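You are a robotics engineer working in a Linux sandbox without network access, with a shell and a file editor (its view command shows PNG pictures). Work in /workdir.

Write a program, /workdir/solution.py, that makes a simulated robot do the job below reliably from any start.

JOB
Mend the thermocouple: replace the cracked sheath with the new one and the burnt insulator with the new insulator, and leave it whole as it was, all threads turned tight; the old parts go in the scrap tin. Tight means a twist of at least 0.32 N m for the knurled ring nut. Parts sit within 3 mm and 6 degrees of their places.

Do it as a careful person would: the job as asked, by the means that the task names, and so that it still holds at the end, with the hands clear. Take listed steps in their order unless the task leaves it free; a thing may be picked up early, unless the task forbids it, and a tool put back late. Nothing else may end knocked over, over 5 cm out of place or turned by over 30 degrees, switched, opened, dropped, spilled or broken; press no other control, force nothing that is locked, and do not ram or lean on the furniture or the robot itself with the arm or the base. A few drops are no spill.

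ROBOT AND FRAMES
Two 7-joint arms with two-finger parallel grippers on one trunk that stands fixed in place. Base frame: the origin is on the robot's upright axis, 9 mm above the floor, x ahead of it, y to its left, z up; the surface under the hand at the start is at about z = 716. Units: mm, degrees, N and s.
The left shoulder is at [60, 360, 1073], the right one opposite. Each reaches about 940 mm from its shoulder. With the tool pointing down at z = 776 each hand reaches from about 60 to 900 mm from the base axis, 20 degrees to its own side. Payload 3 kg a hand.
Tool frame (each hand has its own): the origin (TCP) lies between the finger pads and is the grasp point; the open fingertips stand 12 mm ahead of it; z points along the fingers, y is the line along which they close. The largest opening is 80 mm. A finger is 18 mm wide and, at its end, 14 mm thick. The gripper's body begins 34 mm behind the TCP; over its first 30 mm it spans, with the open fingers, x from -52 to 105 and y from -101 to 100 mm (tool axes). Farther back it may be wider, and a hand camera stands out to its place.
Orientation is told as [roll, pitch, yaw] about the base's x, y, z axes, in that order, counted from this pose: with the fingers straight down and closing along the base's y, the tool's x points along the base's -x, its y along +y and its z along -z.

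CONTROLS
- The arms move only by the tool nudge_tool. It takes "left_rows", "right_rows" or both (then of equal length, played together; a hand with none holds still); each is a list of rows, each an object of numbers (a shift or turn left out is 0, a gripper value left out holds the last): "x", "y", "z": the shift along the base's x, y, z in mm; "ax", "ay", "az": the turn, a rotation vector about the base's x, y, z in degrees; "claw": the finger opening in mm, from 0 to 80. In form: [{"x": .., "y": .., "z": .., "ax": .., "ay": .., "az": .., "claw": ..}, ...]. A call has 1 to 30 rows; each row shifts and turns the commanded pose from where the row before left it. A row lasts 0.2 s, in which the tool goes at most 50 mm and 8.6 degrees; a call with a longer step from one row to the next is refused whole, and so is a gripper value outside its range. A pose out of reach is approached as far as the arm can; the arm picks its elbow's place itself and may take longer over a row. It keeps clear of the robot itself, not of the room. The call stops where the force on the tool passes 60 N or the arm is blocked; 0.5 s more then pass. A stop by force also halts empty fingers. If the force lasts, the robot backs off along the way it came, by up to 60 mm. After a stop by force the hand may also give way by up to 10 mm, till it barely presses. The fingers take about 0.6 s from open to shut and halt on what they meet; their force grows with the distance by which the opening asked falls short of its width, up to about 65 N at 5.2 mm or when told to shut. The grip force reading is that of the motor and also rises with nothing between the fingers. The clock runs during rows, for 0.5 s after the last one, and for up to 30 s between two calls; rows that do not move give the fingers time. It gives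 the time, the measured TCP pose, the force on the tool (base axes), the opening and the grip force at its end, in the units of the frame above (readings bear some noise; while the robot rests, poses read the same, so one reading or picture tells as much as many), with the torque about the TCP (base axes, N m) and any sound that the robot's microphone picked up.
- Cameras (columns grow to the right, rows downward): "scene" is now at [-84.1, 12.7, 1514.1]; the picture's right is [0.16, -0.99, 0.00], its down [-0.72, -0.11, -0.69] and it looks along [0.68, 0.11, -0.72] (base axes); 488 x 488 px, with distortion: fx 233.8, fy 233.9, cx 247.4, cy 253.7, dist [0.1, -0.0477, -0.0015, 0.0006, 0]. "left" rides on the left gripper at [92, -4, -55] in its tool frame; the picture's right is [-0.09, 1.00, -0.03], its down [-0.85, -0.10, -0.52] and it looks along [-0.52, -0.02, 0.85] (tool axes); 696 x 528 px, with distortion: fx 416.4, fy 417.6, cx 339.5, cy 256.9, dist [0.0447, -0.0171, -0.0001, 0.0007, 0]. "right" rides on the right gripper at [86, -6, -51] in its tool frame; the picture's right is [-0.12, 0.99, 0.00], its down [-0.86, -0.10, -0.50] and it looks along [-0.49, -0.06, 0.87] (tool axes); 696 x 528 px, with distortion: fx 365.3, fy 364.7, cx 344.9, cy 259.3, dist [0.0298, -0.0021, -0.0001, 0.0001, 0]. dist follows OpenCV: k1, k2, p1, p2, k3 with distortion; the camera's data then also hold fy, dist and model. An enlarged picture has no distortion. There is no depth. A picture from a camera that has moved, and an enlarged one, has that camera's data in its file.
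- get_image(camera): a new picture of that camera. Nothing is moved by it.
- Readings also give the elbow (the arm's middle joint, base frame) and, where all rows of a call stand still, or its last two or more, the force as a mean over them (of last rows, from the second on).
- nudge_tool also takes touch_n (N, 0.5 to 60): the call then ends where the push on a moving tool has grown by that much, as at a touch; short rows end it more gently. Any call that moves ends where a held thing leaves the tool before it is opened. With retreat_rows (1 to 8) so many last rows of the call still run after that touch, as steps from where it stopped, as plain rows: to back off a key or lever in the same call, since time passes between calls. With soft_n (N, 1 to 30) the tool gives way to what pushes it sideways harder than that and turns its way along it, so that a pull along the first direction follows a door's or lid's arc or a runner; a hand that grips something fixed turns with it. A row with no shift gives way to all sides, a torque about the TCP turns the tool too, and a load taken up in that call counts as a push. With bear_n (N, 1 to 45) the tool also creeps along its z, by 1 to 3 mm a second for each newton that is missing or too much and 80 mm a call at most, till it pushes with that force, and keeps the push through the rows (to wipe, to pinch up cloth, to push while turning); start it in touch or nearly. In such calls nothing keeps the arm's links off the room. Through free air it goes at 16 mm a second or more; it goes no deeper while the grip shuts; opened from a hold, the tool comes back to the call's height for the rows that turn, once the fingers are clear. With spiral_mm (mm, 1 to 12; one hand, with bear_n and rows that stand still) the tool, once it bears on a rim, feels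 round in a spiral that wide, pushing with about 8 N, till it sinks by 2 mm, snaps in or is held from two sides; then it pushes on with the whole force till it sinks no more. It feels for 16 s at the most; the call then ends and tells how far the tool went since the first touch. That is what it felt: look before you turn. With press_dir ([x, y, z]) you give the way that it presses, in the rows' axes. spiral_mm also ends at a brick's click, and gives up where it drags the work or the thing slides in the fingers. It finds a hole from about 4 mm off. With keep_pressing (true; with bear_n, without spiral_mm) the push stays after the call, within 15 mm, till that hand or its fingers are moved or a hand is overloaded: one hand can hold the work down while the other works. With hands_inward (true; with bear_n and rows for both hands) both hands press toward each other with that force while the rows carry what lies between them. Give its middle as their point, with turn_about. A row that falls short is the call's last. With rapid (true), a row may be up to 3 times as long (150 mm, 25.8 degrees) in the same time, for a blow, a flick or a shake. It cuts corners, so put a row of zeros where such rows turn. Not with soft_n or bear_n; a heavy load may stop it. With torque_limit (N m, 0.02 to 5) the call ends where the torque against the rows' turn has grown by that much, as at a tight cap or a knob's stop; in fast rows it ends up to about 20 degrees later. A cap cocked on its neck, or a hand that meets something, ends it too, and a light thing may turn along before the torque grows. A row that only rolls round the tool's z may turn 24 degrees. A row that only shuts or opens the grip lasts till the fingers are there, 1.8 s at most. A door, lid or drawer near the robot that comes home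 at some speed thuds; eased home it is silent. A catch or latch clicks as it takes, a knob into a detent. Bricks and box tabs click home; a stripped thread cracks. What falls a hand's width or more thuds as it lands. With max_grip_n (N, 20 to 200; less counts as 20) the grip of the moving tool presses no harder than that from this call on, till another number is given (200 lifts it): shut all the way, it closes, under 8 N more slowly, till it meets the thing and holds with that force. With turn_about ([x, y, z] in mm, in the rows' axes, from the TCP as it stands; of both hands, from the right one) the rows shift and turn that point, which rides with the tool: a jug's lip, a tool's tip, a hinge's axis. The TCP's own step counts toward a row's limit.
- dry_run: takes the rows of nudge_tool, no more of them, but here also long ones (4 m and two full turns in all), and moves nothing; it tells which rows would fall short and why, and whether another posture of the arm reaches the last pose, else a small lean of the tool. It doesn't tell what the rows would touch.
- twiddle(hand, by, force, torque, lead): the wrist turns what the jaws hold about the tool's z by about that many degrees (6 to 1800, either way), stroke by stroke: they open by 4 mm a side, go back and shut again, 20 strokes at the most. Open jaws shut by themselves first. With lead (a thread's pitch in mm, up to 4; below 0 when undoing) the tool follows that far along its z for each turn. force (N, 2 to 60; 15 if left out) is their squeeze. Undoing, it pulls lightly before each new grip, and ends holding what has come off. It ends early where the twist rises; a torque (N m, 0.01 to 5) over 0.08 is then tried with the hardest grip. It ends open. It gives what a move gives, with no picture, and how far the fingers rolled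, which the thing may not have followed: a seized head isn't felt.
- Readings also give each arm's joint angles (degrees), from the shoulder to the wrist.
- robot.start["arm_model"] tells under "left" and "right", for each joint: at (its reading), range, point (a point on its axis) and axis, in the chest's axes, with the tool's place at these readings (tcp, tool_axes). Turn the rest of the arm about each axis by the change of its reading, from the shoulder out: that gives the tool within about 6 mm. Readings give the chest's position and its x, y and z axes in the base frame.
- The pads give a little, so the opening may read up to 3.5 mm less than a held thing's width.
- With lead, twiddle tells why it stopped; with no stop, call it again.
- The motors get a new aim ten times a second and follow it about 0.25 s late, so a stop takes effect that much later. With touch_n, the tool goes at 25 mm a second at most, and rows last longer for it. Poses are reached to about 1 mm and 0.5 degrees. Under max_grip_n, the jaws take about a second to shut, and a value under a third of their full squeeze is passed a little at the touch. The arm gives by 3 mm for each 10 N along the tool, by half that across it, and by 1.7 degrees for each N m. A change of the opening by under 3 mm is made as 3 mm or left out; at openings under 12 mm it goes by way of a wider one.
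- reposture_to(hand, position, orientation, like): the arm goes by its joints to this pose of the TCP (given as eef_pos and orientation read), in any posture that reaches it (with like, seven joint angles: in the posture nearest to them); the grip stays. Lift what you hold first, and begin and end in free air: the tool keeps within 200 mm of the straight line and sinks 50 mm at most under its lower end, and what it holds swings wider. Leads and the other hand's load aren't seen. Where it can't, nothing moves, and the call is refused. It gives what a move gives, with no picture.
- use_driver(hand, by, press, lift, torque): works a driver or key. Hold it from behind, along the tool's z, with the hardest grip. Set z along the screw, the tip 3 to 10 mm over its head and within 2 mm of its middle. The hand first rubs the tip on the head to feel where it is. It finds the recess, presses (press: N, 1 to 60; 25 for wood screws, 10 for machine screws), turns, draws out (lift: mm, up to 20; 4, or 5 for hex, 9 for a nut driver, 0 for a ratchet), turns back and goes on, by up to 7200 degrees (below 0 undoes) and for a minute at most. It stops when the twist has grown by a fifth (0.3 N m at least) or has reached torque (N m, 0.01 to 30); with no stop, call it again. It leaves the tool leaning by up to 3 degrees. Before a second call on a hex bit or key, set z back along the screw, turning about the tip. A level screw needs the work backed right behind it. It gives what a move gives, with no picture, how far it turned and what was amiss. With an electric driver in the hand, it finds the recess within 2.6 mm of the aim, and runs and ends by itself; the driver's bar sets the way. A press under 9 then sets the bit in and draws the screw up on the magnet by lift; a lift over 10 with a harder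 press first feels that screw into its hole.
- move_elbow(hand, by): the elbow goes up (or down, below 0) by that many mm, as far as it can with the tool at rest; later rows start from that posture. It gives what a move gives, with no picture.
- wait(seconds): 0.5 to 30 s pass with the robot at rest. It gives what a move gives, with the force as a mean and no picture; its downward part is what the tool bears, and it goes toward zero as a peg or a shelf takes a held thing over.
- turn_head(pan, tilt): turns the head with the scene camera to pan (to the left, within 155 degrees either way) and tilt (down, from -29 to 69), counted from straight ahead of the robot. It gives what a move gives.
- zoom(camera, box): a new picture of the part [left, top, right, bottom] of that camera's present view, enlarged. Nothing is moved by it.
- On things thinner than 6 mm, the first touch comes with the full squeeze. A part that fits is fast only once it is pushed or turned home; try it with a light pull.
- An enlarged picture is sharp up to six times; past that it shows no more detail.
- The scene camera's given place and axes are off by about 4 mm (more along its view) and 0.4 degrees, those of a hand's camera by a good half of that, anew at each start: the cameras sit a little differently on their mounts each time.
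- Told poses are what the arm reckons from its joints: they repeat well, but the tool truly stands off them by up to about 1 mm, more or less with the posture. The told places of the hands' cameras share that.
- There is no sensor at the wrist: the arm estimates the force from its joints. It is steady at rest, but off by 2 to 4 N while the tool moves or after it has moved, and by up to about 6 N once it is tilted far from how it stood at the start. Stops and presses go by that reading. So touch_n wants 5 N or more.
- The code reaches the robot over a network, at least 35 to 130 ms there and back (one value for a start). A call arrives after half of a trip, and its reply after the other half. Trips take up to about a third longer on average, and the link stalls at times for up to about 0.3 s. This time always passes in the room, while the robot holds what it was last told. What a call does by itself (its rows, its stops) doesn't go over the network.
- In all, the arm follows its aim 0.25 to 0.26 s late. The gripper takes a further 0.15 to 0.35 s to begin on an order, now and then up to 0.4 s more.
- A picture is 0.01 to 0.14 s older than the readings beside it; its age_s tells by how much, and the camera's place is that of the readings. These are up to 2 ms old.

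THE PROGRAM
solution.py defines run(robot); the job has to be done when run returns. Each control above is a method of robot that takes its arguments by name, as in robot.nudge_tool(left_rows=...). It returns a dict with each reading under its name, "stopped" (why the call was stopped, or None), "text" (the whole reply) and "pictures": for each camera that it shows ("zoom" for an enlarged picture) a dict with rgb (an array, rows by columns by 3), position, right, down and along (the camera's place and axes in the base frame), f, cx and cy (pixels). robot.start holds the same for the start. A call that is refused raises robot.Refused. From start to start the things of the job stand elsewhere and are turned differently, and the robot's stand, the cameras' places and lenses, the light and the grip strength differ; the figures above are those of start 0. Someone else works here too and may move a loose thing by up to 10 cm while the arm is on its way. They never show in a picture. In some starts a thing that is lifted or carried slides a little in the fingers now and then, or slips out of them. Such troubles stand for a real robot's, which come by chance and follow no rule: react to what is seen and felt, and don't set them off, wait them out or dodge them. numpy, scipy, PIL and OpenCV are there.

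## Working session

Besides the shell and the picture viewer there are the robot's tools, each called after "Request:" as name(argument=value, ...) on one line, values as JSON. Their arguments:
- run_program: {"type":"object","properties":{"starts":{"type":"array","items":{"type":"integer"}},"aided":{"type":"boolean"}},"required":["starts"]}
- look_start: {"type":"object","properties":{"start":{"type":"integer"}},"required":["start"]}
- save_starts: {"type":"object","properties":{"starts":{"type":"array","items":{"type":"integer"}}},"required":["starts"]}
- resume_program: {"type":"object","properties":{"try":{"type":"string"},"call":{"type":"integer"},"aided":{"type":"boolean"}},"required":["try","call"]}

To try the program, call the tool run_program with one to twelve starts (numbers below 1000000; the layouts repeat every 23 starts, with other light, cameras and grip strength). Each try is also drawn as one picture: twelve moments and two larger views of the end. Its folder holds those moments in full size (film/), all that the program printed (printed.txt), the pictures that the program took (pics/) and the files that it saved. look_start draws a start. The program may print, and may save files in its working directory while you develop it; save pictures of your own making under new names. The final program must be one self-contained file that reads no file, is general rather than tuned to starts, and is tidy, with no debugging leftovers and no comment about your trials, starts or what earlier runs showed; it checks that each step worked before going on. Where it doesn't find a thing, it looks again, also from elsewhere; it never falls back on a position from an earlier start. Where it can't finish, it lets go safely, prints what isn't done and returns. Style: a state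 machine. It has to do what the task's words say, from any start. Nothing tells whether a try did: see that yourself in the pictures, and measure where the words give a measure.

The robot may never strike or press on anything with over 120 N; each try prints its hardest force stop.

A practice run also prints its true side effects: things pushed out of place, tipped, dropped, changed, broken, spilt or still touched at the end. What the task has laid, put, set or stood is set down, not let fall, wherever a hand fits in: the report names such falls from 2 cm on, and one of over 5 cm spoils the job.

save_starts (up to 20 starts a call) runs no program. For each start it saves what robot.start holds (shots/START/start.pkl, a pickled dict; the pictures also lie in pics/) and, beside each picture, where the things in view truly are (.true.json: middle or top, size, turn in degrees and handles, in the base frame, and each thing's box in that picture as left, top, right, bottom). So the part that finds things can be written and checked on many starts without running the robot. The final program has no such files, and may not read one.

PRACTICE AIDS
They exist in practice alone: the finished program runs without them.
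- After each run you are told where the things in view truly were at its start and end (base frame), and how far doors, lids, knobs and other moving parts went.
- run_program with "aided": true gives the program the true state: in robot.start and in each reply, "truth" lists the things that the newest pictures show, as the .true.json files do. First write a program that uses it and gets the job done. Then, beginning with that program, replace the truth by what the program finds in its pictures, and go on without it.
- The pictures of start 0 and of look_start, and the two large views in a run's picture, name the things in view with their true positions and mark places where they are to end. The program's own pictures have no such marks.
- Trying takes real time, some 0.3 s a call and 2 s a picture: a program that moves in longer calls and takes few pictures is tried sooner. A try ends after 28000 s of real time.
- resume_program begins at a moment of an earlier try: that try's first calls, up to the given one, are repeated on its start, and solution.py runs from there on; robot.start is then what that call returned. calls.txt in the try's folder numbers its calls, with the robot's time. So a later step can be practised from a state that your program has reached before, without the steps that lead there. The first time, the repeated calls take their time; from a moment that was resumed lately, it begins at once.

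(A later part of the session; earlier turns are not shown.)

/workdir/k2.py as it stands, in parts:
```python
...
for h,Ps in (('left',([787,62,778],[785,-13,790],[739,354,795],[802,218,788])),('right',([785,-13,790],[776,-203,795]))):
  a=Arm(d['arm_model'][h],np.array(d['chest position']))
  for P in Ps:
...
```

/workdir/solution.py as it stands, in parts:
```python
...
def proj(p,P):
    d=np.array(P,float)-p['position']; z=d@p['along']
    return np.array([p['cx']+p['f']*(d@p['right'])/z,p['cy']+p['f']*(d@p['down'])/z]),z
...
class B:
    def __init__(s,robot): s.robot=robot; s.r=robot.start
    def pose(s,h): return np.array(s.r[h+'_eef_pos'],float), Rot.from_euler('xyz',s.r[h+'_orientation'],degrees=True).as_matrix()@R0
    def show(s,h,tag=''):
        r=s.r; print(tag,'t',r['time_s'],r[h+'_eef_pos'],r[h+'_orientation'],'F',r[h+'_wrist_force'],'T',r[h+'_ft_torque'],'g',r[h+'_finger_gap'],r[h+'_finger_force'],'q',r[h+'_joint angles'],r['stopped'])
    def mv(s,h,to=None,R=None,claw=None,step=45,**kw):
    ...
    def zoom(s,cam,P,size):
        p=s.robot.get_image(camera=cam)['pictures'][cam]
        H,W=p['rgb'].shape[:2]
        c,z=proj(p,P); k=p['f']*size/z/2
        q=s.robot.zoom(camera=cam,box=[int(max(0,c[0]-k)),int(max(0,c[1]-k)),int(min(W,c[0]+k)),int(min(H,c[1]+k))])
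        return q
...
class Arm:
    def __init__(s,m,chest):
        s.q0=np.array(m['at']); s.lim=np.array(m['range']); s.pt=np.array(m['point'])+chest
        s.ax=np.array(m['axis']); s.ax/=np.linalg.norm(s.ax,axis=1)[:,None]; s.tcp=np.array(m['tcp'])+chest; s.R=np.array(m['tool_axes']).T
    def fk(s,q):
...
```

```bash
cd /workdir
mkdir -p src dev && cat > src/1_geometry.py <<'E'
"""Mends a thermocouple: new sheath, new insulator, old parts into the scrap tin.

The job is a state machine (class Job, at the end). Before it come its tools: the arms'
kinematics and motion, the cameras, an outline fitter for turned parts, a survey of the
bench, and a planner that chooses hand and grip for each move of a part.

Lengths are in mm, angles in degrees, places in the base frame. A hand's pose is the middle
of its pads, a heading and a lean: the fingers lean from straight down toward the heading,
and the hand's camera is on the side that the heading points to.
"""
import itertools
from dataclasses import dataclass, replace
from enum import Enum, auto

import cv2
import numpy as np
from scipy.spatial.transform import Rotation

UP = np.array([0.0, 0.0, 1.0])
SIDES = ("left", "right")


class Setback(Exception):
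    """A step did not work out; the job takes stock and tries again."""


# ----------------------------------------------------------------------------- geometry

def unit(v):
    return v / np.maximum(np.linalg.norm(v, axis=-1, keepdims=True), 1e-9)


def wrap(angle):
    return (angle + 180.0) % 360.0 - 180.0


def bearing(v):
    return float(np.degrees(np.arctan2(v[1], v[0])))


def level(heading):
    """The level unit vector(s) at a heading."""
    a = np.radians(heading)
    return np.stack([np.cos(a), np.sin(a), np.zeros_like(a)], axis=-1)


def at_height(point, z):
    return np.array([point[0], point[1], z], float)


def turn(rotation_vector):
    return Rotation.from_rotvec(rotation_vector, degrees=True).as_matrix()


def turn_between(start, end):
    return Rotation.from_matrix(end @ np.swapaxes(start, -1, -2)).as_rotvec(degrees=True)


def attitude(heading, lean):
    """The tool's axes (as columns) at a heading and a lean; the jaws always close level."""
    heading, lean = np.broadcast_arrays(np.asarray(heading, float), np.radians(lean))
    ahead, sin, cos = level(heading), np.sin(lean)[..., None], np.cos(lean)[..., None]
    x, z = cos * ahead + sin * UP, sin * ahead - cos * UP
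    return np.stack([x, np.cross(z, x), z], axis=-1)


def box_surface(low, high, step):
    """Points that cover the faces of a box."""
    ticks = [np.linspace(a, b, int(np.ceil((b - a) / step)) + 1) for a, b in zip(low, high)]
    grid = np.stack(np.meshgrid(*ticks), axis=-1).reshape(-1, 3)
    return grid[(np.isclose(grid, low) | np.isclose(grid, high)).any(axis=1)]

E
cat > src/2_arm.py <<'E'

# ----------------------------------------------------------------------------- arms

PAD_AHEAD = 3.5  # from the TCP to the middle of the pads
TOOL_DOWN = np.diag([-1.0, 1.0, -1.0])

# The hand as boxes in tool axes, from the middle of the pads. A finger's y counts from its pad.
FINGER_BOXES = [((-9, 0, -9), (9, 14, 7.5)), ((-10, 8, -18), (10, 20, -9)),
                ((-11, 11, -38), (11, 26, -18))]
HAND_BOXES = [((-18, -101, -104), (18, 101, -38.5)), ((-52, -20, -86), (-29, 20, -49.5)),
              ((-44, -88, -170), (44, 88, -115))]
CAMERA_OUTLINE = [(32, -94), (80, -72), (77, -65.5), (97, -52.5), (112, -72.5), (92, -85.5)]


def hand_points(gap):
    """Points on the hand's skin, in tool axes."""
    finger = np.vstack([box_surface(*box, 5) for box in FINGER_BOXES]) + [0, gap / 2, 0]
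    body = [box_surface(*box, step) for box, step in zip(HAND_BOXES, (8.5, 7, 18))]
    rim = np.vstack([np.linspace(a, b, 6) for a, b in zip(CAMERA_OUTLINE, CAMERA_OUTLINE[1:])])
    camera = [np.insert(rim, 1, y, axis=1) for y in np.linspace(-13, 13, 5)]
    return np.vstack([finger, finger * [1, -1, 1], *body, *camera]).astype(np.float32)


class Chain:
    """An arm's kinematics, for many postures (rows of joint angles) at once."""

    def __init__(self, start, side):
        model, chest = start["arm_model"][side], np.array(start["chest position"])
        self.rest = np.array(model["at"])
        self.low, self.high = np.array(model["range"]).T
        self.points = np.array(model["point"]) + chest
        self.axes = unit(np.array(model["axis"]))
        self.tool = np.array(model["tool_axes"]).T
        self.pad = np.array(model["tcp"]) + chest + PAD_AHEAD * self.tool[:, 2]
        self.shoulder = self.points[0]
        self.inward = -1.0 if side == "left" else 1.0

    def forward(self, q):
        """The pads' place, the tool's axes, and each joint's point and axis."""
        rot, shift = np.tile(np.eye(3), (len(q), 1, 1)), np.zeros((len(q), 3))
        points, axes = [], []
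        for point, axis, angle in zip(self.points, self.axes, np.radians(q - self.rest).T):
            points.append(rot @ point + shift)
            axes.append(rot @ axis)
            k, angle = np.cross(np.eye(3), axis), angle[:, None, None]
            rot = rot @ (np.eye(3) + np.sin(angle) * k + (1 - np.cos(angle)) * (k @ k))
            shift = points[-1] - rot @ point
        return rot @ self.pad + shift, rot @ self.tool, np.stack(points, 1), np.stack(axes, 1)

    def solve(self, pad, tool, q, steps=5):
        """The postures near q that reach the poses, and which of them really do."""
        for step in range(steps + 1):
            at, axes_now, points, axes = self.forward(q)
            error = np.hstack([(pad - at) / 300, np.radians(turn_between(axes_now, tool))])
            reached = np.linalg.norm(error, axis=1) < 3e-3
            if step == steps or reached.all():
                return q, reached
            jt = np.concatenate([np.cross(axes, at[:, None] - points) / 300, axes], axis=2)
            normal = np.swapaxes(jt, 1, 2) @ jt + 1e-3 * np.eye(6)
            change = np.degrees(jt @ np.linalg.solve(normal, error[..., None]))[..., 0]
            change *= 25 / np.maximum(np.abs(change).max(axis=1, keepdims=True), 25)
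            q = np.clip(q + change, self.low + 3, self.high - 3)

    def strain(self, q):
        """How awkward postures are: near a joint's end, stretched, or with a straight wrist."""
        room = np.minimum(q - self.low, self.high - q)
        return ((np.maximum(25 - room, 0) / 12) ** 2).sum(axis=1) + (q[:, 2] / 60) ** 2 \
            + (np.maximum(55 - q[:, 3], 0) / 14) ** 2 + np.maximum(15 - q[:, 5], 0) / 15

    def postures(self, pad, tool):
        """The easiest elbow-up posture for each pose, and its strain (inf: out of reach)."""
        wrists = list(itertools.product((0, 90, -90), (-160, -70, 20, 100)))
        seeds = np.tile([[0.0, 50, 0, 90, a, 35, b] for a, b in wrists], (len(pad), 1))
        pad, tool = np.repeat(pad, len(wrists), axis=0), np.repeat(tool, len(wrists), axis=0)
        out = pad - self.shoulder
        seeds[:, 0] = np.degrees(np.arctan2(out[:, 1], out[:, 0])) * self.axes[0, 2]
        q, reached = self.solve(pad, tool, seeds, steps=14)
        strain = np.where(reached, self.strain(q), np.inf).reshape(-1, len(wrists))
        best = strain.argmin(axis=1)
        return q[np.arange(len(best)) * len(wrists) + best], strain.min(axis=1)

    def wrist_balls(self, q):
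        """The middles of balls of 60 mm radius that hold the forearm and the wrist."""
        pad, tool, points, axes = self.forward(q)
        elbow, wrist, bulge = points[:, 3], points[:, 4], 70 * self.inward * axes[:, 5]
        forearm = 0.75 * wrist + 0.25 * elbow
        return np.stack([pad - 210 * tool[..., 2], wrist, wrist + bulge, forearm + bulge], axis=1)


class Hand:
    """Moves one hand, and keeps track of the pose that it was last told."""

    def __init__(self, robot, side):
        self.robot, self.side = robot, side
        self.reply = robot.start
        self.chain = Chain(robot.start, side)
        self.camera = Camera(self, robot.start["pictures"][side])
        self.aim = self.pose()
        self.aim_is_sure = True

    def read(self, name):
        return np.array(self.reply[f"{self.side}_{name}"], float)

    def pose(self):
        """The measured place of the pads, and the tool's axes."""
        tool = Rotation.from_euler("xyz", self.read("orientation"), degrees=True).as_matrix()
        tool = tool @ TOOL_DOWN
        return self.read("eef_pos") + PAD_AHEAD * tool[:, 2], tool

    def gap(self):
        return float(self.read("finger_gap"))

    def rows_through(self, poses, step=45.0, swing=8.0):
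        """Rows from the aim through the poses, in tenths as the robot takes them."""
        rows = []
        for pad, tool in poses:
            at, axes = self.aim
            count = int(np.ceil(max(np.linalg.norm(pad - at) / step,
                                    np.linalg.norm(turn_between(axes, tool)) / swing, 1)))
            for left in range(count, 0, -1):
                shift = np.round((pad - at) / left, 1)
                spin = np.round(turn_between(axes, tool) / left, 1)
                at, axes = at + shift, turn(spin) @ axes
                rows.append(dict(zip(("x", "y", "z", "ax", "ay", "az"),
                                     map(float, (*shift, *spin)))))
            self.aim = at, axes
        return rows

    def play(self, rows, **options):
        """Plays rows. Returns why they were stopped, or None."""
        for first in range(0, len(rows), 30):
            self.reply = self.robot.nudge_tool(**{f"{self.side}_rows": rows[first:first + 30]},
                                               **options)
            if self.reply["stopped"]:
                self.aim, self.aim_is_sure = self.pose(), False
                break
        return self.reply["stopped"]

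    def travel(self, poses, gap=None, step=45.0):
        """Goes through free air and comes to rest."""
        rows = self.rows_through(poses, step) + [{}]
        if gap is not None:
            rows[0]["claw"] = float(gap)
        stopped = self.play(rows)
        if stopped:
            raise Setback(f"the {self.side} hand was {stopped}")
        (at, axes), (pad, tool) = self.pose(), self.aim
        miss = np.linalg.norm(at - pad)
        if not self.aim_is_sure or miss > 1.5 or np.linalg.norm(turn_between(axes, tool)) > 1:
            self.aim, self.aim_is_sure = (at, axes), True
        if miss > 12:
            raise Setback(f"the {self.side} hand fell {miss:.0f} mm short")

    def feel(self, pad, force, step=5.0, tool=None):
        """Goes to a place unless it touches something first. True if it got there."""
        pose = pad, self.aim[1] if tool is None else tool
        return not self.play(self.rows_through([pose], step), touch_n=force)

    def rise_to(self, z, gap=None):
        pad, tool = self.aim
        if pad[2] < z - 1:
            self.travel([(at_height(pad, z), tool)], gap)

    def set_gap(self, gap):
        self.play([{"claw": float(gap)}])
        return self.gap()

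    def rest(self, seconds=0.5):
        self.reply = self.robot.wait(seconds=seconds)

    def reposture(self, pad, tool, q):
        """Goes by the joints to a pose in free air, in the posture q."""
        angles = Rotation.from_matrix(tool @ TOOL_DOWN).as_euler("xyz", degrees=True)
        self.reply = self.robot.reposture_to(
            hand=self.side, position=(pad - PAD_AHEAD * tool[:, 2]).tolist(),
            orientation=angles.tolist(), like=q.tolist())
        self.aim, self.aim_is_sure = (pad, tool), True
        if self.reply["stopped"] or np.linalg.norm(self.pose()[0] - pad) > 12:
            self.aim, self.aim_is_sure = self.pose(), False
            raise Setback(f"the {self.side} arm did not reach its posture")

E
cat > src/3_camera.py <<'E'

# ----------------------------------------------------------------------------- cameras

class Camera:
    """A hand's camera. Its slip (shift and turn in tool axes) corrects the told mounting."""

    def __init__(self, hand, picture):
        pad, tool = hand.pose()
        self.hand = hand
        self.place = tool.T @ (picture["position"] - pad)
        self.axes = tool.T @ np.column_stack([picture[k] for k in ("right", "down", "along")])
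        self.f, self.centre = picture["f"], np.array([picture["cx"], picture["cy"]])
        self.size = np.array(picture["rgb"].shape[1::-1])
        self.slip = np.zeros(6)

    def look(self):
        side = self.hand.side
        return View(self.hand.robot.get_image(camera=side)["pictures"][side], self)

    def look_at(self, point, span):
        """An enlarged view that spans so many mm round a point."""
        pad, tool = self.hand.pose()
        ray = self.axes.T @ (tool.T @ (point - pad) - self.place)
        zoom = np.clip(self.size[1] * ray[2] / (self.f * span), 1.0, 6.0)
        half = self.size / (2 * zoom)
        middle = np.clip(self.centre + self.f * ray[:2] / ray[2], half, self.size - half)
        box = [int(round(v)) for v in (*(middle - half), *(middle + half))]
        return View(self.hand.robot.zoom(camera=self.hand.side, box=box)["pictures"]["zoom"], self)

    def standpoint(self, point, tool, distance):
        """Where the pads are when the camera has a point in full view at that distance."""
        sight = unit(self.axes @ [0.0, -0.1, 1.0])
        return point - tool @ (self.place + distance * sight)


class View:
    """A picture without distortion, and the pose that it was taken from."""

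    def __init__(self, picture, camera):
        self.camera = camera
        self.pad, self.tool = camera.hand.pose()
        self.gap = camera.hand.gap()
        self.told_place = np.array(picture["position"], float)
        self.told_axes = np.column_stack([picture[k] for k in ("right", "down", "along")])
        self.f, self.centre = picture["f"], np.array([picture["cx"], picture["cy"]])
        self.rgb = np.ascontiguousarray(picture["rgb"])
        if picture.get("dist") is not None:
            ideal = np.array([[self.f, 0, picture["cx"]], [0, self.f, picture["cy"]], [0, 0, 1]])
            real = ideal.copy()
            real[1, 1] = picture["fy"]
            self.rgb = cv2.undistort(self.rgb, real, np.array(picture["dist"], float), None, ideal)
        self.tone = np.log(self.rgb.astype(np.float32) + 20)
        self.open = self._past_fingers()
        self._blurred, self._grain = {}, {}

    def place(self):
        return self.told_place + self.tool @ self.camera.slip[:3]

    def axes(self):
        return turn(self.tool @ self.camera.slip[3:]) @ self.told_axes

    def project(self, points):
        local = (points - self.place()) @ self.axes()
        return self.centre + self.f * local[..., :2] / np.maximum(local[..., 2:], 1.0)

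    def rays(self, pixels):
        flat = (pixels - self.centre) / self.f
        return unit(np.concatenate([flat, np.ones_like(flat[..., :1])], axis=-1) @ self.axes().T)

    def pixels_per_mm(self, point):
        return self.f / max((point - self.place()) @ self.told_axes[:, 2], 1.0)

    def _past_fingers(self):
        """1 where the picture shows the room, 0 at its border and on the hand's own fingers."""
        mask = np.zeros(self.rgb.shape[:2], np.uint8)
        mask[self.rgb.max(axis=2) > 0] = 1
        mask = cv2.erode(cv2.morphologyEx(mask, cv2.MORPH_CLOSE, np.ones((3, 3))), np.ones((7, 7)),
                         borderValue=0)
        for (low, high), sign in itertools.product(FINGER_BOXES, (1, -1)):
            corners = box_surface(np.subtract(low, 2), np.add(high, 2), 99) + [0, self.gap / 2, 0]
            pixels = self.project(self.pad + (corners * [1, sign, 1]) @ self.tool.T)
            cv2.fillConvexPoly(mask, cv2.convexHull(pixels.astype(np.int32)), 0)
        return mask

    def blurred(self, sigma):
        sigma = round(max(sigma, 0.7), 1)
        if sigma not in self._blurred:
            self._blurred[sigma] = cv2.GaussianBlur(self.tone, (0, 0), sigma)
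        return self._blurred[sigma]

    def grain(self, sigma):
        """For each pixel, the direction of the edge there (as a doubled angle) and how clear."""
        sigma = round(max(sigma, 0.7), 1)
        if sigma not in self._grain:
            self._grain[sigma] = edge_grain(self.blurred(sigma), sigma) * self.open[..., None]
        return self._grain[sigma]

    def sees(self, pixels):
        return pick(self.open, pixels) > 0


def edge_grain(blurred, sigma):
    gx, gy = (cv2.Sobel(blurred, cv2.CV_32F, *d, scale=sigma / 8) for d in ((1, 0), (0, 1)))
    xx, yy, xy = ((a * b).sum(axis=2) for a, b in ((gx, gx), (gy, gy), (gx, gy)))
    return np.dstack([xx - yy, 2 * xy]) / (xx + yy + 0.05 ** 2)[..., None]


def pick(image, pixels):
    """The image's values at the nearest pixels; outside it, those of its border."""
    column = np.clip(pixels[..., 0] + 0.5, 0, image.shape[1] - 1).astype(np.int32)
    row = np.clip(pixels[..., 1] + 0.5, 0, image.shape[0] - 1).astype(np.int32)
    return image[row, column]


def sample(image, pixels):
    """The image's values between its pixels, for a two-dimensional array of places."""
    return cv2.remap(image, pixels.astype(np.float32), None, cv2.INTER_LINEAR,
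                     borderMode=cv2.BORDER_REPLICATE)

E
cat > dev/rec.py <<'E'

# ---- development only
import pickle, time, traceback, zlib
class Rec:
    """Records every reply (pictures as PNG) so that a try can be replayed offline."""
    def __init__(s, robot):
        s._r = robot; s.Refused = robot.Refused; s.start = robot.start; s.n = 0
        s.f = open('rec.pkl', 'wb'); s._put('start', {}, robot.start); s.last = robot.start
    def _put(s, name, kw, r):
        if isinstance(r, dict):
            r = dict(r); r['pictures'] = {c: {**p, 'rgb': cv2.imencode('.jpg', p['rgb'][..., ::-1], [1, 97, 7, 0x111111])[1]} for c, p in r.get('pictures', {}).items()}
        pickle.dump((name, kw, r), s.f); s.f.flush()
    def __getattr__(s, name):
        def call(**kw):
            try: r = getattr(s._r, name)(**kw)
            except s.Refused as e:
                s._put(name, kw, str(e)); print('REFUSED', name, e); raise
            s.n += 1; s._put(name, kw, r); s.last = r
            return r
        return call
E
cat > dev/collect.py <<'E'
def run(robot):
    robot = Rec(robot)
    H = {s: Hand(robot, s) for s in SIDES}
    T = {}
    def note():
        for t in robot.last['truth']:
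            if 'centre' in t: T[t['name']] = t
    def go(h, pad, tool):
        q, st = h.chain.postures(pad[None], tool[None])
        if not np.isfinite(st[0]): print('unreachable'); return False
        try: h.reposture(pad, tool, q[0])
        except robot.Refused: return False
        h.play([{}]); print(h.side, np.round(q[0]), np.round(h.read('joint angles')), st.round(1)); return True
    note()
    for yl, yr in ((480, -80), (280, -280), (80, -480)):
        for s, y in ((('left', yl), ('right', yr)) if yl == 480 else (('right', yr), ('left', yl))):
            H[s].travel([(np.array([570., y, 1110]), attitude(180, 5))]); H[s].camera.look(); note()
    N = np.array(T['knurled ring nut']['centre'])
    H['left'].travel([(np.array([480., 420, 1110]), attitude(180, 0))])
    H['right'].travel([(np.array([480., -420, 1110]), attitude(180, 0))])
    h = H['left' if N[1] > 0 else 'right']; sg = 1 if N[1] > 0 else -1
    rad = bearing(N - h.chain.shoulder)
    for dh, lean, dist in ((180 - 25 * sg, -15, 300), (180 + 45 * sg, -10, 290), (80 * sg, 5, 270), (45 * sg, 50, 250)):
        tool = attitude(rad + dh, lean); pad = h.camera.standpoint(N + 20 * UP, tool, dist); print(pad.round())
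        if go(h, pad, tool): h.camera.look_at(N + 20 * UP, 170)
    for name in ('sheath', 'insulator'):
        P = np.array(T[name]['centre'])
        h2 = H['left' if P[1] > 0 else 'right']; sg = 1 if P[1] > 0 else -1
        if h2 is not h: go(h, np.array([480., -420 * sg, 1110]), attitude(180, 0)); h = h2
        rad = bearing(P - h.chain.shoulder)
        tool = attitude(rad + 180, -15); pad = at_height(P, N[2] + 130)
        if go(h, pad, tool): h.camera.look_at(P, 140 if name == 'sheath' else 70)
E
cat > build.py <<'E'
import sys,glob
s=''.join(open(f).read() for f in sorted(glob.glob('src/*.py')))
for d in sys.argv[1:]: s+=open(f'dev/{d}.py').read()
open('solution.py','w').write(s.rstrip('\n')+'\n')
E
python3 build.py rec collect && python3 - <<'E'
import pickle,time
from solution import *
d=pickle.load(open('shots/0/start.pkl','rb'))
c=Chain(d,'left'); N=np.array([786,61.5,775.5])
q=np.array([[7,78,11,43,42,70,66.]])
for az in np.arange(-105,-44,7.5): q,ok=c.solve(N[None],attitude(az,50)[None],q)
print(q.round(),ok,'robot: [4, 63, 30, 77, 92, 1, 51]')
t=time.time(); hs=np.arange(-180,180,15.); q,st=c.postures(np.tile(N,(24,1)),attitude(hs,50)); print(time.time()-t)
for h,a,b in zip(hs,q,st):
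    if np.isfinite(b): print(h,a.round(),b.round(1))
print(len(hand_points(30)))
E
```

```text
[[ 4. 63. 29. 77. 90.  2. 53.]] [ True] robot: [4, 63, 30, 77, 92, 1, 51]
0.02917623519897461
-105.0 [ 7. 78. 13. 44. 40. 70. 67.] 0.8
-90.0 [17. 66. -5. 64. 68. 58. 62.] 0.0
-75.0 [19. 60. -4. 75. 79. 44. 62.] 0.0
-60.0 [20. 58.  0. 80. 90. 29. 62.] 0.0
-45.0 [ 24.  58.   0.  79. 107.  17.  59.] 0.0
-30.0 [ 31.  61.  -5.  73. 129.   6.  53.] 0.6
-15.0 [  14.   61.    6.   73. -129.    6.  -54.] 0.6
0.0 [  21.   58.   -0.   79. -107.   16.  -59.] 0.0
15.0 [ 24.  58.   1.  80. -91.  29. -62.] 0.0
30.0 [ 26.  60.   3.  75. -78.  43. -62.] 0.0
45.0 [ 28.  66.   4.  65. -68.  58. -62.] 0.0
60.0 [ 36.  77.  -7.  44. -46.  71. -66.] 0.7
1712
```

Request:
run_program(starts=[0,1,2,3,4,5,6,7,8,9,10,11], aided=true)

```text
start 0: the program ran to its end; ended at 42 s after 32 calls; force stops 0; side effects: none; picture: runs/014_start0/film.png
truly, at the start (base frame, mm): insulator middle [591.0, 337.0, 741.0], turned 83.0 degrees; sheath middle [854.0, 221.0, 760.0], turned 12.0 degrees; knurled ring nut middle [787.0, 62.0, 772.0], turned -83.0 degrees; cracked sheath middle [787.0, 62.0, 816.0], turned -83.0 degrees; scrap tin top [711.0, -139.0, 720.0], turned -92.0 degrees; peg board middle [628.0, 281.0, 731.0], turned -100.0 degrees; scrap tin middle [711.0, -139.0, 733.0], turned -92.0 degrees
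truly, at the end (base frame, mm): insulator middle [591.0, 337.0, 741.0], turned 83.0 degrees; sheath middle [854.0, 221.0, 760.0], turned 12.0 degrees; knurled ring nut middle [787.0, 62.0, 772.0], turned -83.0 degrees; cracked sheath middle [787.0, 62.0, 816.0], turned -83.0 degrees; scrap tin top [711.0, -139.0, 720.0], turned -92.0 degrees; peg board middle [628.0, 281.0, 731.0], turned -100.0 degrees
[730. 135. 986.]
left [ 19.  26.  -2.  99.  12.  43. -38.] [ 20.  26.  -3.  99.  13.  43. -38.] [0.]
[720.  42. 985.]
left [ 22.  34.   6.  84. -13.  57.  57.] [ 23.  34.   5.  84. -13.  56.  57.] [0.]
[798.  67. 978.]
left [ 21.  58.   4.  43.  -8.  79. -98.] [ 21.  57.   5.  43.  -9.  79. -97.] [0.8]
[682.  11. 912.]
left [ 33.  33.   3. 102. -77.  43. -63.] [ 34.  33.   2. 102. -76.  42. -63.] [0.]
left [ 7. 50.  4. 71. -4. 44.  2.] [ 7. 50.  5. 71. -5. 44.  2.] [0.]
left [ -3.   8.   5. 141.  -2.  15.   2.] [ -1.   9.   4. 141.  -2.  15.   2.] [0.]

start 1: the program ran to its end; ended at 43 s after 34 calls; force stops 0; side effects: none; picture: runs/014_start1/film.png
truly, at the start (base frame, mm): insulator middle [677.0, 255.0, 742.0], turned 123.0 degrees; sheath middle [749.0, 251.0, 789.0], turned 129.0 degrees; knurled ring nut middle [785.0, -13.0, 788.0], turned -93.0 degrees; cracked sheath middle [785.0, -13.0, 831.0], turned -93.0 degrees; scrap tin top [799.0, -242.0, 735.0], turned -79.0 degrees; peg board middle [818.0, 203.0, 746.0], turned -72.0 degrees; scrap tin middle [799.0, -242.0, 746.0], turned -79.0 degrees
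truly, at the end (base frame, mm): insulator middle [677.0, 255.0, 742.0], turned 123.0 degrees; sheath middle [749.0, 251.0, 789.0], turned 129.0 degrees; knurled ring nut middle [785.0, -13.0, 788.0], turned -93.0 degrees; cracked sheath middle [785.0, -13.0, 831.0], turned -93.0 degrees; scrap tin top [799.0, -242.0, 735.0], turned -79.0 degrees; peg board middle [818.0, 203.0, 746.0], turned -72.0 degrees
[703. -98. 980.]
right [ 23.  24.  -2. 103.  13.  41. -38.] [ 22.  24.  -1. 103.  12.  41. -38.] [0.]
[698.  28. 982.]
right [ 29.  37.   6.  79. -13.  58.  59.] [ 30.  37.   4.  79. -12.  58.  58.] [0.]
[800. -49. 983.]
right [  23.   66.    3.   27.   -8.   86. -101.] [ 21.  64.  10.  31. -13.  85. -99.] [4.2]
[696.   9. 940.]
right [ 33.  33.   3.  98. -75.  42. -69.] [ 34.  33.   2.  98. -74.  41. -69.] [0.]
right [-13. -23.   5. 136.   2.  67. -10.] [-13. -23.   4. 136.   2.  67. -10.] [0.]
left [  5.  29.   4. 105.  -3.  31.   2.] [  6.  29.   4. 105.  -3.  31.   2.] [0.]
left [  5.  19.   4. 122.  -3.  24.   2.] [  6.  19.   4. 122.  -3.  24.   2.] [0.]

start 2: the program ran to its end; ended at 39 s after 32 calls; force stops 0; side effects: none; picture: runs/014_start2/film.png
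truly, at the start (base frame, mm): insulator middle [616.0, 107.0, 747.0], turned -14.0 degrees; sheath middle [636.0, 199.0, 782.0], turned -148.0 degrees; knurled ring nut middle [755.0, 50.0, 781.0], turned -88.0 degrees; cracked sheath middle [755.0, 50.0, 828.0], turned -88.0 degrees; scrap tin top [814.0, -222.0, 724.0], turned -119.0 degrees; peg board middle [618.0, 202.0, 736.0], turned -83.0 degrees
truly, at the end (base frame, mm): insulator middle [616.0, 107.0, 747.0], turned -14.0 degrees; sheath middle [636.0, 199.0, 782.0], turned -148.0 degrees; knurled ring nut middle [755.0, 50.0, 781.0], turned -88.0 degrees; cracked sheath middle [755.0, 50.0, 828.0], turned -88.0 degrees; scrap tin top [814.0, -222.0, 724.0], turned -119.0 degrees; peg board middle [618.0, 202.0, 736.0], turned -83.0 degrees; scrap tin middle [814.0, -222.0, 735.0], turned -119.0 degrees; leaflet middle [1057.0, 110.0, 856.0], turned -92.0 degrees
[696. 144. 993.]
left [ 19.  20.  -2. 107.  13.  41. -40.] [ 18.  20.  -0. 107.  12.  41. -40.] [0.]
[668.  34. 993.]
left [ 25.  25.   6.  96. -13.  53.  58.] [ 25.  25.   5.  96. -12.  53.  58.] [0.]
[782.  63. 991.]
left [ 21.  51.   4.  53.  -8.  76. -98.] [ 20.  51.   7.  52. -10.  76. -97.] [0.]
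[659.  -2. 935.]
left [ 35.  29.   3. 105. -76.  43. -64.] [ 35.  29.   3. 106. -76.  43. -64.] [0.]
left [ 11.  16.   4. 128.  -3.  21.   2.] [ 10.  16.   5. 128.  -4.  21.   3.] [0.]
left [ 20.  18.   4. 125.  -3.  22.   2.] [ 20.  18.   4. 125.  -4.  22.   3.] [0.]

start 3: the program ran to its end; ended at 37 s after 32 calls; force stops 0; side effects: none; picture: runs/014_start3/film.png
truly, at the start (base frame, mm): insulator middle [659.0, 318.0, 740.0], turned 60.0 degrees; sheath middle [795.0, 351.0, 772.0], turned 34.0 degrees; knurled ring nut middle [802.0, 218.0, 784.0], turned -80.0 degrees; cracked sheath middle [802.0, 218.0, 827.0], turned -80.0 degrees; scrap tin top [752.0, 18.0, 733.0], turned -48.0 degrees; scrap tin middle [752.0, 18.0, 745.0], turned -48.0 degrees
truly, at the end (base frame, mm): insulator middle [659.0, 318.0, 740.0], turned 60.0 degrees; sheath middle [795.0, 351.0, 772.0], turned 34.0 degrees; knurled ring nut middle [802.0, 218.0, 784.0], turned -80.0 degrees; cracked sheath middle [802.0, 218.0, 827.0], turned -80.0 degrees; scrap tin top [752.0, 18.0, 733.0], turned -48.0 degrees; peg board middle [736.0, 526.0, 743.0], turned -130.0 degrees; scrap tin middle [752.0, 18.0, 745.0], turned -48.0 degrees; leaflet middle [1083.0, 236.0, 853.0], turned -99.0 degrees
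[716. 272. 995.]
left [  9.  18.  -2. 110.  13.  40. -38.] [  8.  18.  -1. 110.  12.  40. -37.] [0.]
[741. 169. 995.]
left [ 13.  28.   6.  91. -13.  55.  59.] [ 14.  28.   5.  91. -12.  55.  58.] [0.]
[804. 237. 991.]
left [  8.  42.   4.  68.  -8.  70. -97.] [  7.  42.   5.  68.  -9.  70. -97.] [0.]
[707. 159. 931.]
left [ 21.  26.   3. 110. -79.  42. -61.] [ 22.  26.   2. 110. -78.  42. -61.] [0.]
left [-3. 36.  4. 95. -4. 34.  2.] [-4. 36.  5. 95. -5. 35.  3.] [0.]
left [ -1.  16.   4. 128.  -3.  22.   2.] [ -1.  16.   5. 128.  -3.  22.   2.] [0.]

start 4: the program ran to its end; ended at 42 s after 34 calls; force stops 0; side effects: none; picture: runs/014_start4/film.png
truly, at the start (base frame, mm): insulator middle [678.0, 185.0, 740.0], turned 165.0 degrees; sheath middle [811.0, 221.0, 790.0], turned 111.0 degrees; knurled ring nut middle [747.0, -98.0, 789.0], turned -99.0 degrees; cracked sheath middle [747.0, -98.0, 836.0], turned -99.0 degrees; scrap tin top [725.0, -270.0, 732.0], turned -107.0 degrees; scrap tin middle [725.0, -270.0, 745.0], turned -107.0 degrees; peg board middle [804.0, 184.0, 744.0], turned -120.0 degrees
truly, at the end (base frame, mm): insulator middle [678.0, 185.0, 740.0], turned 165.0 degrees; sheath middle [811.0, 221.0, 790.0], turned 111.0 degrees; knurled ring nut middle [747.0, -98.0, 789.0], turned -99.0 degrees; cracked sheath middle [747.0, -98.0, 836.0], turned -99.0 degrees; scrap tin top [725.0, -270.0, 732.0], turned -107.0 degrees; peg board middle [804.0, 184.0, 744.0], turned -120.0 degrees
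[ 675. -188.  982.]
right [ 16.  15.  -1. 116.  13.  37. -41.] [ 14.  15.   0. 116.  13.  37. -41.] [0.]
[658. -69. 983.]
right [ 23.  22.   5. 103. -13.  49.  60.] [ 24.  22.   4. 104. -12.  49.  59.] [0.]
[ 773. -124.  984.]
right [ 16.  42.   4.  70.  -9.  68. -98.] [ 16.  42.   6.  70. -10.  68. -98.] [0.]
[666. -53. 938.]
right [ 30.  25.   3. 110. -78.  42. -62.] [ 31.  25.   2. 110. -78.  42. -62.] [0.]
right [-13. -23.   5. 137.   2.  67. -10.] [-13. -23.   4. 136.   2.  67. -10.] [0.]
left [ 7. 40.  4. 86. -4. 39.  2.] [ 8. 40.  3. 86. -3. 39.  2.] [0.]
left [ 11.  21.   4. 118.  -3.  25.   2.] [ 11.  21.   5. 118.  -4.  25.   3.] [0.]

start 5: the program ran to its end; ended at 36 s after 32 calls; force stops 0; side effects: none; picture: runs/014_start5/film.png
truly, at the start (base frame, mm): insulator middle [817.0, 322.0, 744.0], turned -42.0 degrees; sheath middle [675.0, 481.0, 746.0], turned 17.0 degrees; knurled ring nut middle [739.0, 354.0, 792.0], turned -86.0 degrees; cracked sheath middle [739.0, 354.0, 838.0], turned -86.0 degrees; scrap tin top [703.0, 70.0, 736.0], turned -68.0 degrees
truly, at the end (base frame, mm): insulator middle [817.0, 322.0, 744.0], turned -42.0 degrees; sheath middle [675.0, 481.0, 746.0], turned 17.0 degrees; knurled ring nut middle [739.0, 354.0, 792.0], turned -86.0 degrees; cracked sheath middle [739.0, 354.0, 838.0], turned -86.0 degrees; scrap tin top [703.0, 70.0, 736.0], turned -68.0 degrees; leaflet middle [1022.0, 345.0, 870.0], turned -70.0 degrees; scrap tin middle [703.0, 70.0, 747.0], turned -68.0 degrees; peg board middle [735.0, 622.0, 748.0], turned -84.0 degrees
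[625. 394. 986.]
left [ -4.   4.  -0. 131.  14.  33. -41.] [ -1.   4.  -3. 131.  14.  33. -41.] [0.]
[678. 277. 988.]
left [  5.  15.   5. 113. -13.  47.  62.] [  6.  15.   3. 113. -12.  47.  62.] [0.]
[735. 395. 990.]
left [ -6.  26.   4.  95.  -8.  59. -98.] [ -8.  26.   7.  95.  -9.  59. -97.] [0.]
[666. 297. 947.]
left [ 10.  15.   3. 125. -82.  41. -57.] [ 11.  15.   2. 125. -81.  41. -57.] [0.]
left [-16.  19.   4. 122.  -3.  25.   2.] [-14.  19.   3. 122.  -2.  24.   1.] [0.]
left [-0. 39.  4. 88. -4. 38.  2.] [-0. 39.  4. 88. -4. 38.  2.] [0.]

start 6: the program ran to its end; ended at 38 s after 32 calls; force stops 0; side effects: none; picture: runs/014_start6/film.png
truly, at the start (base frame, mm): insulator middle [751.0, 271.0, 737.0], turned -117.0 degrees; sheath middle [698.0, 99.0, 770.0], turned 166.0 degrees; knurled ring nut middle [772.0, 146.0, 782.0], turned -77.0 degrees; cracked sheath middle [772.0, 146.0, 826.0], turned -77.0 degrees; scrap tin top [769.0, -198.0, 730.0], turned -79.0 degrees; peg board middle [716.0, 426.0, 741.0], turned -111.0 degrees
truly, at the end (base frame, mm): insulator middle [751.0, 271.0, 737.0], turned -117.0 degrees; sheath middle [698.0, 99.0, 770.0], turned 166.0 degrees; knurled ring nut middle [772.0, 146.0, 782.0], turned -77.0 degrees; cracked sheath middle [772.0, 146.0, 826.0], turned -77.0 degrees; scrap tin top [769.0, -198.0, 730.0], turned -79.0 degrees; peg board middle [716.0, 426.0, 741.0], turned -111.0 degrees; leaflet middle [1057.0, 102.0, 851.0], turned -59.0 degrees
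[674. 228. 973.]
left [ 12.  14.  -1. 118.  14.  35. -41.] [ 10.  14.   1. 118.  13.  35. -40.] [0.]
[681.  93. 976.]
left [ 21.  24.   5. 101. -13.  50.  61.] [ 21.  24.   4. 101. -13.  49.  61.] [0.]
[790. 190. 980.]
left [ 11.  41.   5.  71.  -9.  67. -99.] [  9.  41.   7.  71. -10.  67. -98.] [0.]
[694. 108. 942.]
left [ 25.  25.   3. 110. -78.  41. -63.] [ 26.  25.   2. 110. -78.  41. -63.] [0.]
left [ 19.  29.   4. 107.  -4.  29.   2.] [ 18.  29.   5. 107.  -4.  29.   3.] [0.]
left [  4.  30.   4. 105.  -4.  30.   2.] [  4.  30.   4. 105.  -4.  30.   2.] [0.]

start 7: the program ran to its end; ended at 39 s after 32 calls; force stops 0; side effects: none; picture: runs/014_start7/film.png
truly, at the start (base frame, mm): insulator middle [839.0, -265.0, 743.0], turned -81.0 degrees; sheath middle [645.0, -13.0, 779.0], turned 34.0 degrees; knurled ring nut middle [776.0, -203.0, 792.0], turned -94.0 degrees; cracked sheath middle [776.0, -203.0, 840.0], turned -94.0 degrees; scrap tin top [641.0, -299.0, 735.0], turned 117.0 degrees; scrap tin middle [641.0, -299.0, 747.0], turned 117.0 degrees
truly, at the end (base frame, mm): insulator middle [839.0, -265.0, 743.0], turned -81.0 degrees; sheath middle [645.0, -13.0, 779.0], turned 34.0 degrees; knurled ring nut middle [776.0, -203.0, 792.0], turned -94.0 degrees; cracked sheath middle [776.0, -203.0, 840.0], turned -94.0 degrees; scrap tin top [641.0, -299.0, 735.0], turned 117.0 degrees; leaflet middle [1025.0, -197.0, 855.0], turned -84.0 degrees; scrap tin middle [641.0, -299.0, 747.0], turned 117.0 degrees; peg board middle [785.0, 83.0, 747.0], turned -105.0 degrees
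[ 687. -252. 1009.]
right [ 11.  13.  -3. 115.  12.  40. -37.] [ 11.  13.  -3. 115.  12.  40. -37.] [0.]
[ 719. -149. 1009.]
right [ 15.  25.   6.  95. -12.  55.  59.] [ 16.  25.   4.  94. -12.  55.  59.] [0.]
[ 770. -223. 1003.]
right [  9.  34.   4.  79.  -8.  66. -97.] [  8.  34.   6.  79.  -9.  66. -96.] [0.]
[ 672. -151.  941.]
right [ 23.  21.   3. 117. -79.  42. -59.] [ 23.  21.   2. 117. -79.  42. -59.] [0.]
right [ 27.  26.   4. 110.  -3.  29.   2.] [ 26.  26.   5. 110.  -4.  29.   3.] [0.]
right [ 4. 44.  4. 79. -4. 42.  2.] [ 4. 44.  4. 79. -4. 42.  2.] [0.]

start 8: the program ran to its end; ended at 44 s after 34 calls; force stops 0; side effects: none; picture: runs/014_start8/film.png
truly, at the start (base frame, mm): insulator middle [791.0, 223.0, 759.0], turned -70.0 degrees; sheath middle [683.0, 7.0, 780.0], turned 173.0 degrees; knurled ring nut middle [760.0, -35.0, 793.0], turned -92.0 degrees; cracked sheath middle [760.0, -35.0, 840.0], turned -92.0 degrees; scrap tin top [682.0, -189.0, 737.0], turned -117.0 degrees; scrap tin middle [682.0, -189.0, 749.0], turned -117.0 degrees; peg board middle [760.0, 187.0, 749.0], turned -128.0 degrees
truly, at the end (base frame, mm): insulator middle [791.0, 223.0, 759.0], turned -70.0 degrees; sheath middle [683.0, 7.0, 780.0], turned 173.0 degrees; knurled ring nut middle [760.0, -35.0, 793.0], turned -92.0 degrees; cracked sheath middle [760.0, -35.0, 840.0], turned -92.0 degrees; scrap tin top [682.0, -189.0, 737.0], turned -117.0 degrees; peg board middle [760.0, 187.0, 749.0], turned -128.0 degrees; leaflet middle [1002.0, -49.0, 869.0], turned -84.0 degrees
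[ 678. -107.  994.]
right [ 24.  19.  -3. 109.  12.  40. -37.] [ 22.  19.  -1. 108.  12.  40. -37.] [0.]
[685.  10. 995.]
right [ 28.  32.   6.  85. -13.  57.  59.] [ 28.  32.   5.  85. -12.  57.  58.] [0.]
[763. -66. 993.]
right [ 21.  44.   4.  64.  -8.  71. -98.] [ 20.  44.   6.  64. -10.  71. -97.] [0.]
[660. -14. 940.]
right [ 33.  27.   3. 108. -78.  42. -64.] [ 33.  27.   3. 108. -78.  42. -64.] [0.]
right [-13. -23.   5. 136.   2.  67. -10.] [-13. -23.   4. 136.   2.  67. -10.] [0.]
left [ 26.  32.   4. 100.  -4.  33.   2.] [ 25.  32.   4. 100.  -4.  33.   2.] [0.]
left [ 7. 36.  4. 93. -4. 36.  2.] [ 7. 36.  4. 92. -4. 36.  2.] [0.]

start 9: the program ran to its end; ended at 39 s after 32 calls; force stops 0; side effects: none; picture: runs/014_start9/film.png
truly, at the start (base frame, mm): insulator middle [832.0, 186.0, 733.0], turned -54.0 degrees; sheath middle [647.0, 190.0, 765.0], turned 87.0 degrees; knurled ring nut middle [766.0, 7.0, 777.0], turned -90.0 degrees; cracked sheath middle [766.0, 7.0, 820.0], turned -90.0 degrees; scrap tin top [671.0, -180.0, 726.0], turned -35.0 degrees; peg board middle [702.0, 300.0, 737.0], turned -124.0 degrees; scrap tin middle [671.0, -180.0, 739.0], turned -35.0 degrees
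truly, at the end (base frame, mm): insulator middle [832.0, 186.0, 733.0], turned -54.0 degrees; sheath middle [647.0, 190.0, 765.0], turned 87.0 degrees; knurled ring nut middle [766.0, 7.0, 777.0], turned -90.0 degrees; cracked sheath middle [766.0, 7.0, 820.0], turned -90.0 degrees; scrap tin top [671.0, -180.0, 726.0], turned -35.0 degrees; leaflet middle [965.0, 38.0, 852.0], turned -87.0 degrees; peg board middle [702.0, 300.0, 737.0], turned -124.0 degrees; scrap tin middle [671.0, -180.0, 739.0], turned -35.0 degrees
[702.  94. 975.]
left [ 23.  25.  -2. 102.  13.  41. -39.] [ 23.  25.  -2. 102.  13.  41. -39.] [0.]
[683. -16. 976.]
left [ 28.  34.   6.  86. -13.  55.  58.] [ 28.  34.   5.  86. -13.  55.  58.] [0.]
[786.  27. 974.]
left [ 24.  60.   4.  39.  -8.  80. -99.] [ 23.  60.   8.  40. -12.  80. -98.] [1.4]
[674. -28. 923.]
left [ 35.  34.   3. 100. -76.  42. -66.] [ 36.  34.   3. 100. -76.  42. -66.] [0.]
left [ 12.  18.   4. 125.  -3.  22.   2.] [ 11.  18.   5. 125.  -3.  21.   2.] [0.]
left [10. 47.  4. 77. -4. 42.  2.] [11. 46.  3. 77. -3. 41.  2.] [0.]

start 10: the program ran to its end; ended at 45 s after 36 calls; force stops 0; side effects: none; picture: runs/014_start10/film.png
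truly, at the start (base frame, mm): insulator middle [697.0, -27.0, 730.0], turned -147.0 degrees; sheath middle [771.0, 290.0, 778.0], turned 172.0 degrees; knurled ring nut middle [772.0, -74.0, 777.0], turned -95.0 degrees; cracked sheath middle [772.0, -74.0, 821.0], turned -95.0 degrees; scrap tin top [789.0, -369.0, 723.0], turned -96.0 degrees; scrap tin middle [789.0, -369.0, 735.0], turned -96.0 degrees; peg board middle [789.0, 252.0, 734.0], turned -93.0 degrees
truly, at the end (base frame, mm): insulator middle [697.0, -27.0, 730.0], turned -147.0 degrees; sheath middle [771.0, 290.0, 778.0], turned 172.0 degrees; knurled ring nut middle [772.0, -74.0, 777.0], turned -95.0 degrees; cracked sheath middle [772.0, -74.0, 821.0], turned -95.0 degrees; scrap tin top [789.0, -369.0, 723.0], turned -96.0 degrees; peg board middle [789.0, 252.0, 734.0], turned -93.0 degrees; scrap tin middle [789.0, -369.0, 735.0], turned -96.0 degrees; leaflet middle [1088.0, 35.0, 849.0], turned -106.0 degrees
[ 698. -128.  994.]
right [ 22.  20.  -3. 106.  12.  41. -36.] [ 22.  20.  -4. 106.  12.  41. -36.] [0.]
[717. -32. 993.]
right [ 24.  34.   6.  83. -13.  58.  58.] [ 24.  34.   5.  83. -12.  57.  58.] [0.]
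[762. -88. 985.]
right [ 20.  42.   4.  68.  -8.  69. -96.] [ 19.  43.   6.  68.  -9.  69. -96.] [0.]
[656. -40. 917.]
right [ 32.  27.   3. 110. -80.  42. -59.] [ 32.  27.   2. 110. -80.  42. -59.] [0.]
right [-13. -23.   5. 136.   2.  67. -10.] [-13. -23.   4. 136.   2.  67. -10.] [0.]
left [  2.  33.   4. 101.  -4.  31.   2.] [  2.  33.   4. 101.  -3.  31.   2.] [0.]
left [-13. -23.   5. 136.   2.  67. -10.] [-13. -24.   4. 137.   2.  67. -10.] [0.]
right [ 24.  34.   4. 100.  -4.  32.   2.] [ 23.  34.   5. 100.  -5.  32.   3.] [0.]

start 11: the program ran to its end; ended at 37 s after 32 calls; force stops 0; side effects: none; picture: runs/014_start11/film.png
truly, at the start (base frame, mm): insulator middle [699.0, 245.0, 730.0], turned 105.0 degrees; sheath middle [683.0, 187.0, 763.0], turned -1.0 degrees; knurled ring nut middle [750.0, 70.0, 775.0], turned -92.0 degrees; cracked sheath middle [750.0, 70.0, 819.0], turned -92.0 degrees; scrap tin top [814.0, -193.0, 723.0], turned -57.0 degrees; scrap tin middle [814.0, -193.0, 736.0], turned -57.0 degrees; peg board middle [743.0, 365.0, 734.0], turned -87.0 degrees
truly, at the end (base frame, mm): insulator middle [699.0, 245.0, 730.0], turned 105.0 degrees; sheath middle [683.0, 187.0, 763.0], turned -1.0 degrees; knurled ring nut middle [750.0, 70.0, 775.0], turned -92.0 degrees; cracked sheath middle [750.0, 70.0, 819.0], turned -92.0 degrees; scrap tin top [814.0, -193.0, 723.0], turned -57.0 degrees; peg board middle [743.0, 365.0, 734.0], turned -87.0 degrees; leaflet middle [950.0, 165.0, 847.0], turned -87.0 degrees
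[696. 138. 995.]
left [ 20.  20.  -2. 107.  12.  41. -38.] [ 19.  20.  -1. 107.  12.  41. -38.] [0.]
[690.  51. 994.]
left [ 22.  27.   6.  93. -13.  54.  57.] [ 23.  27.   6.  93. -13.  54.  57.] [0.]
[756.  69. 985.]
left [ 21.  43.   4.  68.  -8.  69. -96.] [ 20.  42.   5.  68.  -9.  69. -95.] [0.]
[638.  19. 913.]
left [ 35.  27.   3. 111. -79.  43. -58.] [ 35.  27.   2. 111. -79.  43. -58.] [0.]
left [ 11.  23.   4. 118.  -4.  24.   3.] [  9.  23.   6. 118.  -5.  24.   3.] [0.]
left [  6.  24.   4. 117.  -4.  25.   3.] [  6.  24.   4. 117.  -4.  24.   3.] [0.]
```

```bash
cd /workdir; ls runs; du -sh runs; df -h . | tail -1
```

```text
002_start1
004_start0
005_start0
007_start0
008_start0
009_start0
010_start0
011_start0
012_start0
013_start0
014_start0
014_start1
014_start10
014_start11
014_start2
014_start3
014_start4
014_start5
014_start6
014_start7
014_start8
014_start9
238M	runs
/dev/vda        252G  1.8G   80G   3% /
```

```bash
cd /workdir
sed -i 's/^    robot = Rec(robot)$/    import sys; sys.stdout = open("log.txt", "w", buffering=1); robot = Rec(robot)/' dev/collect.py && python3 build.py rec collect
```

```text
(no output)
```

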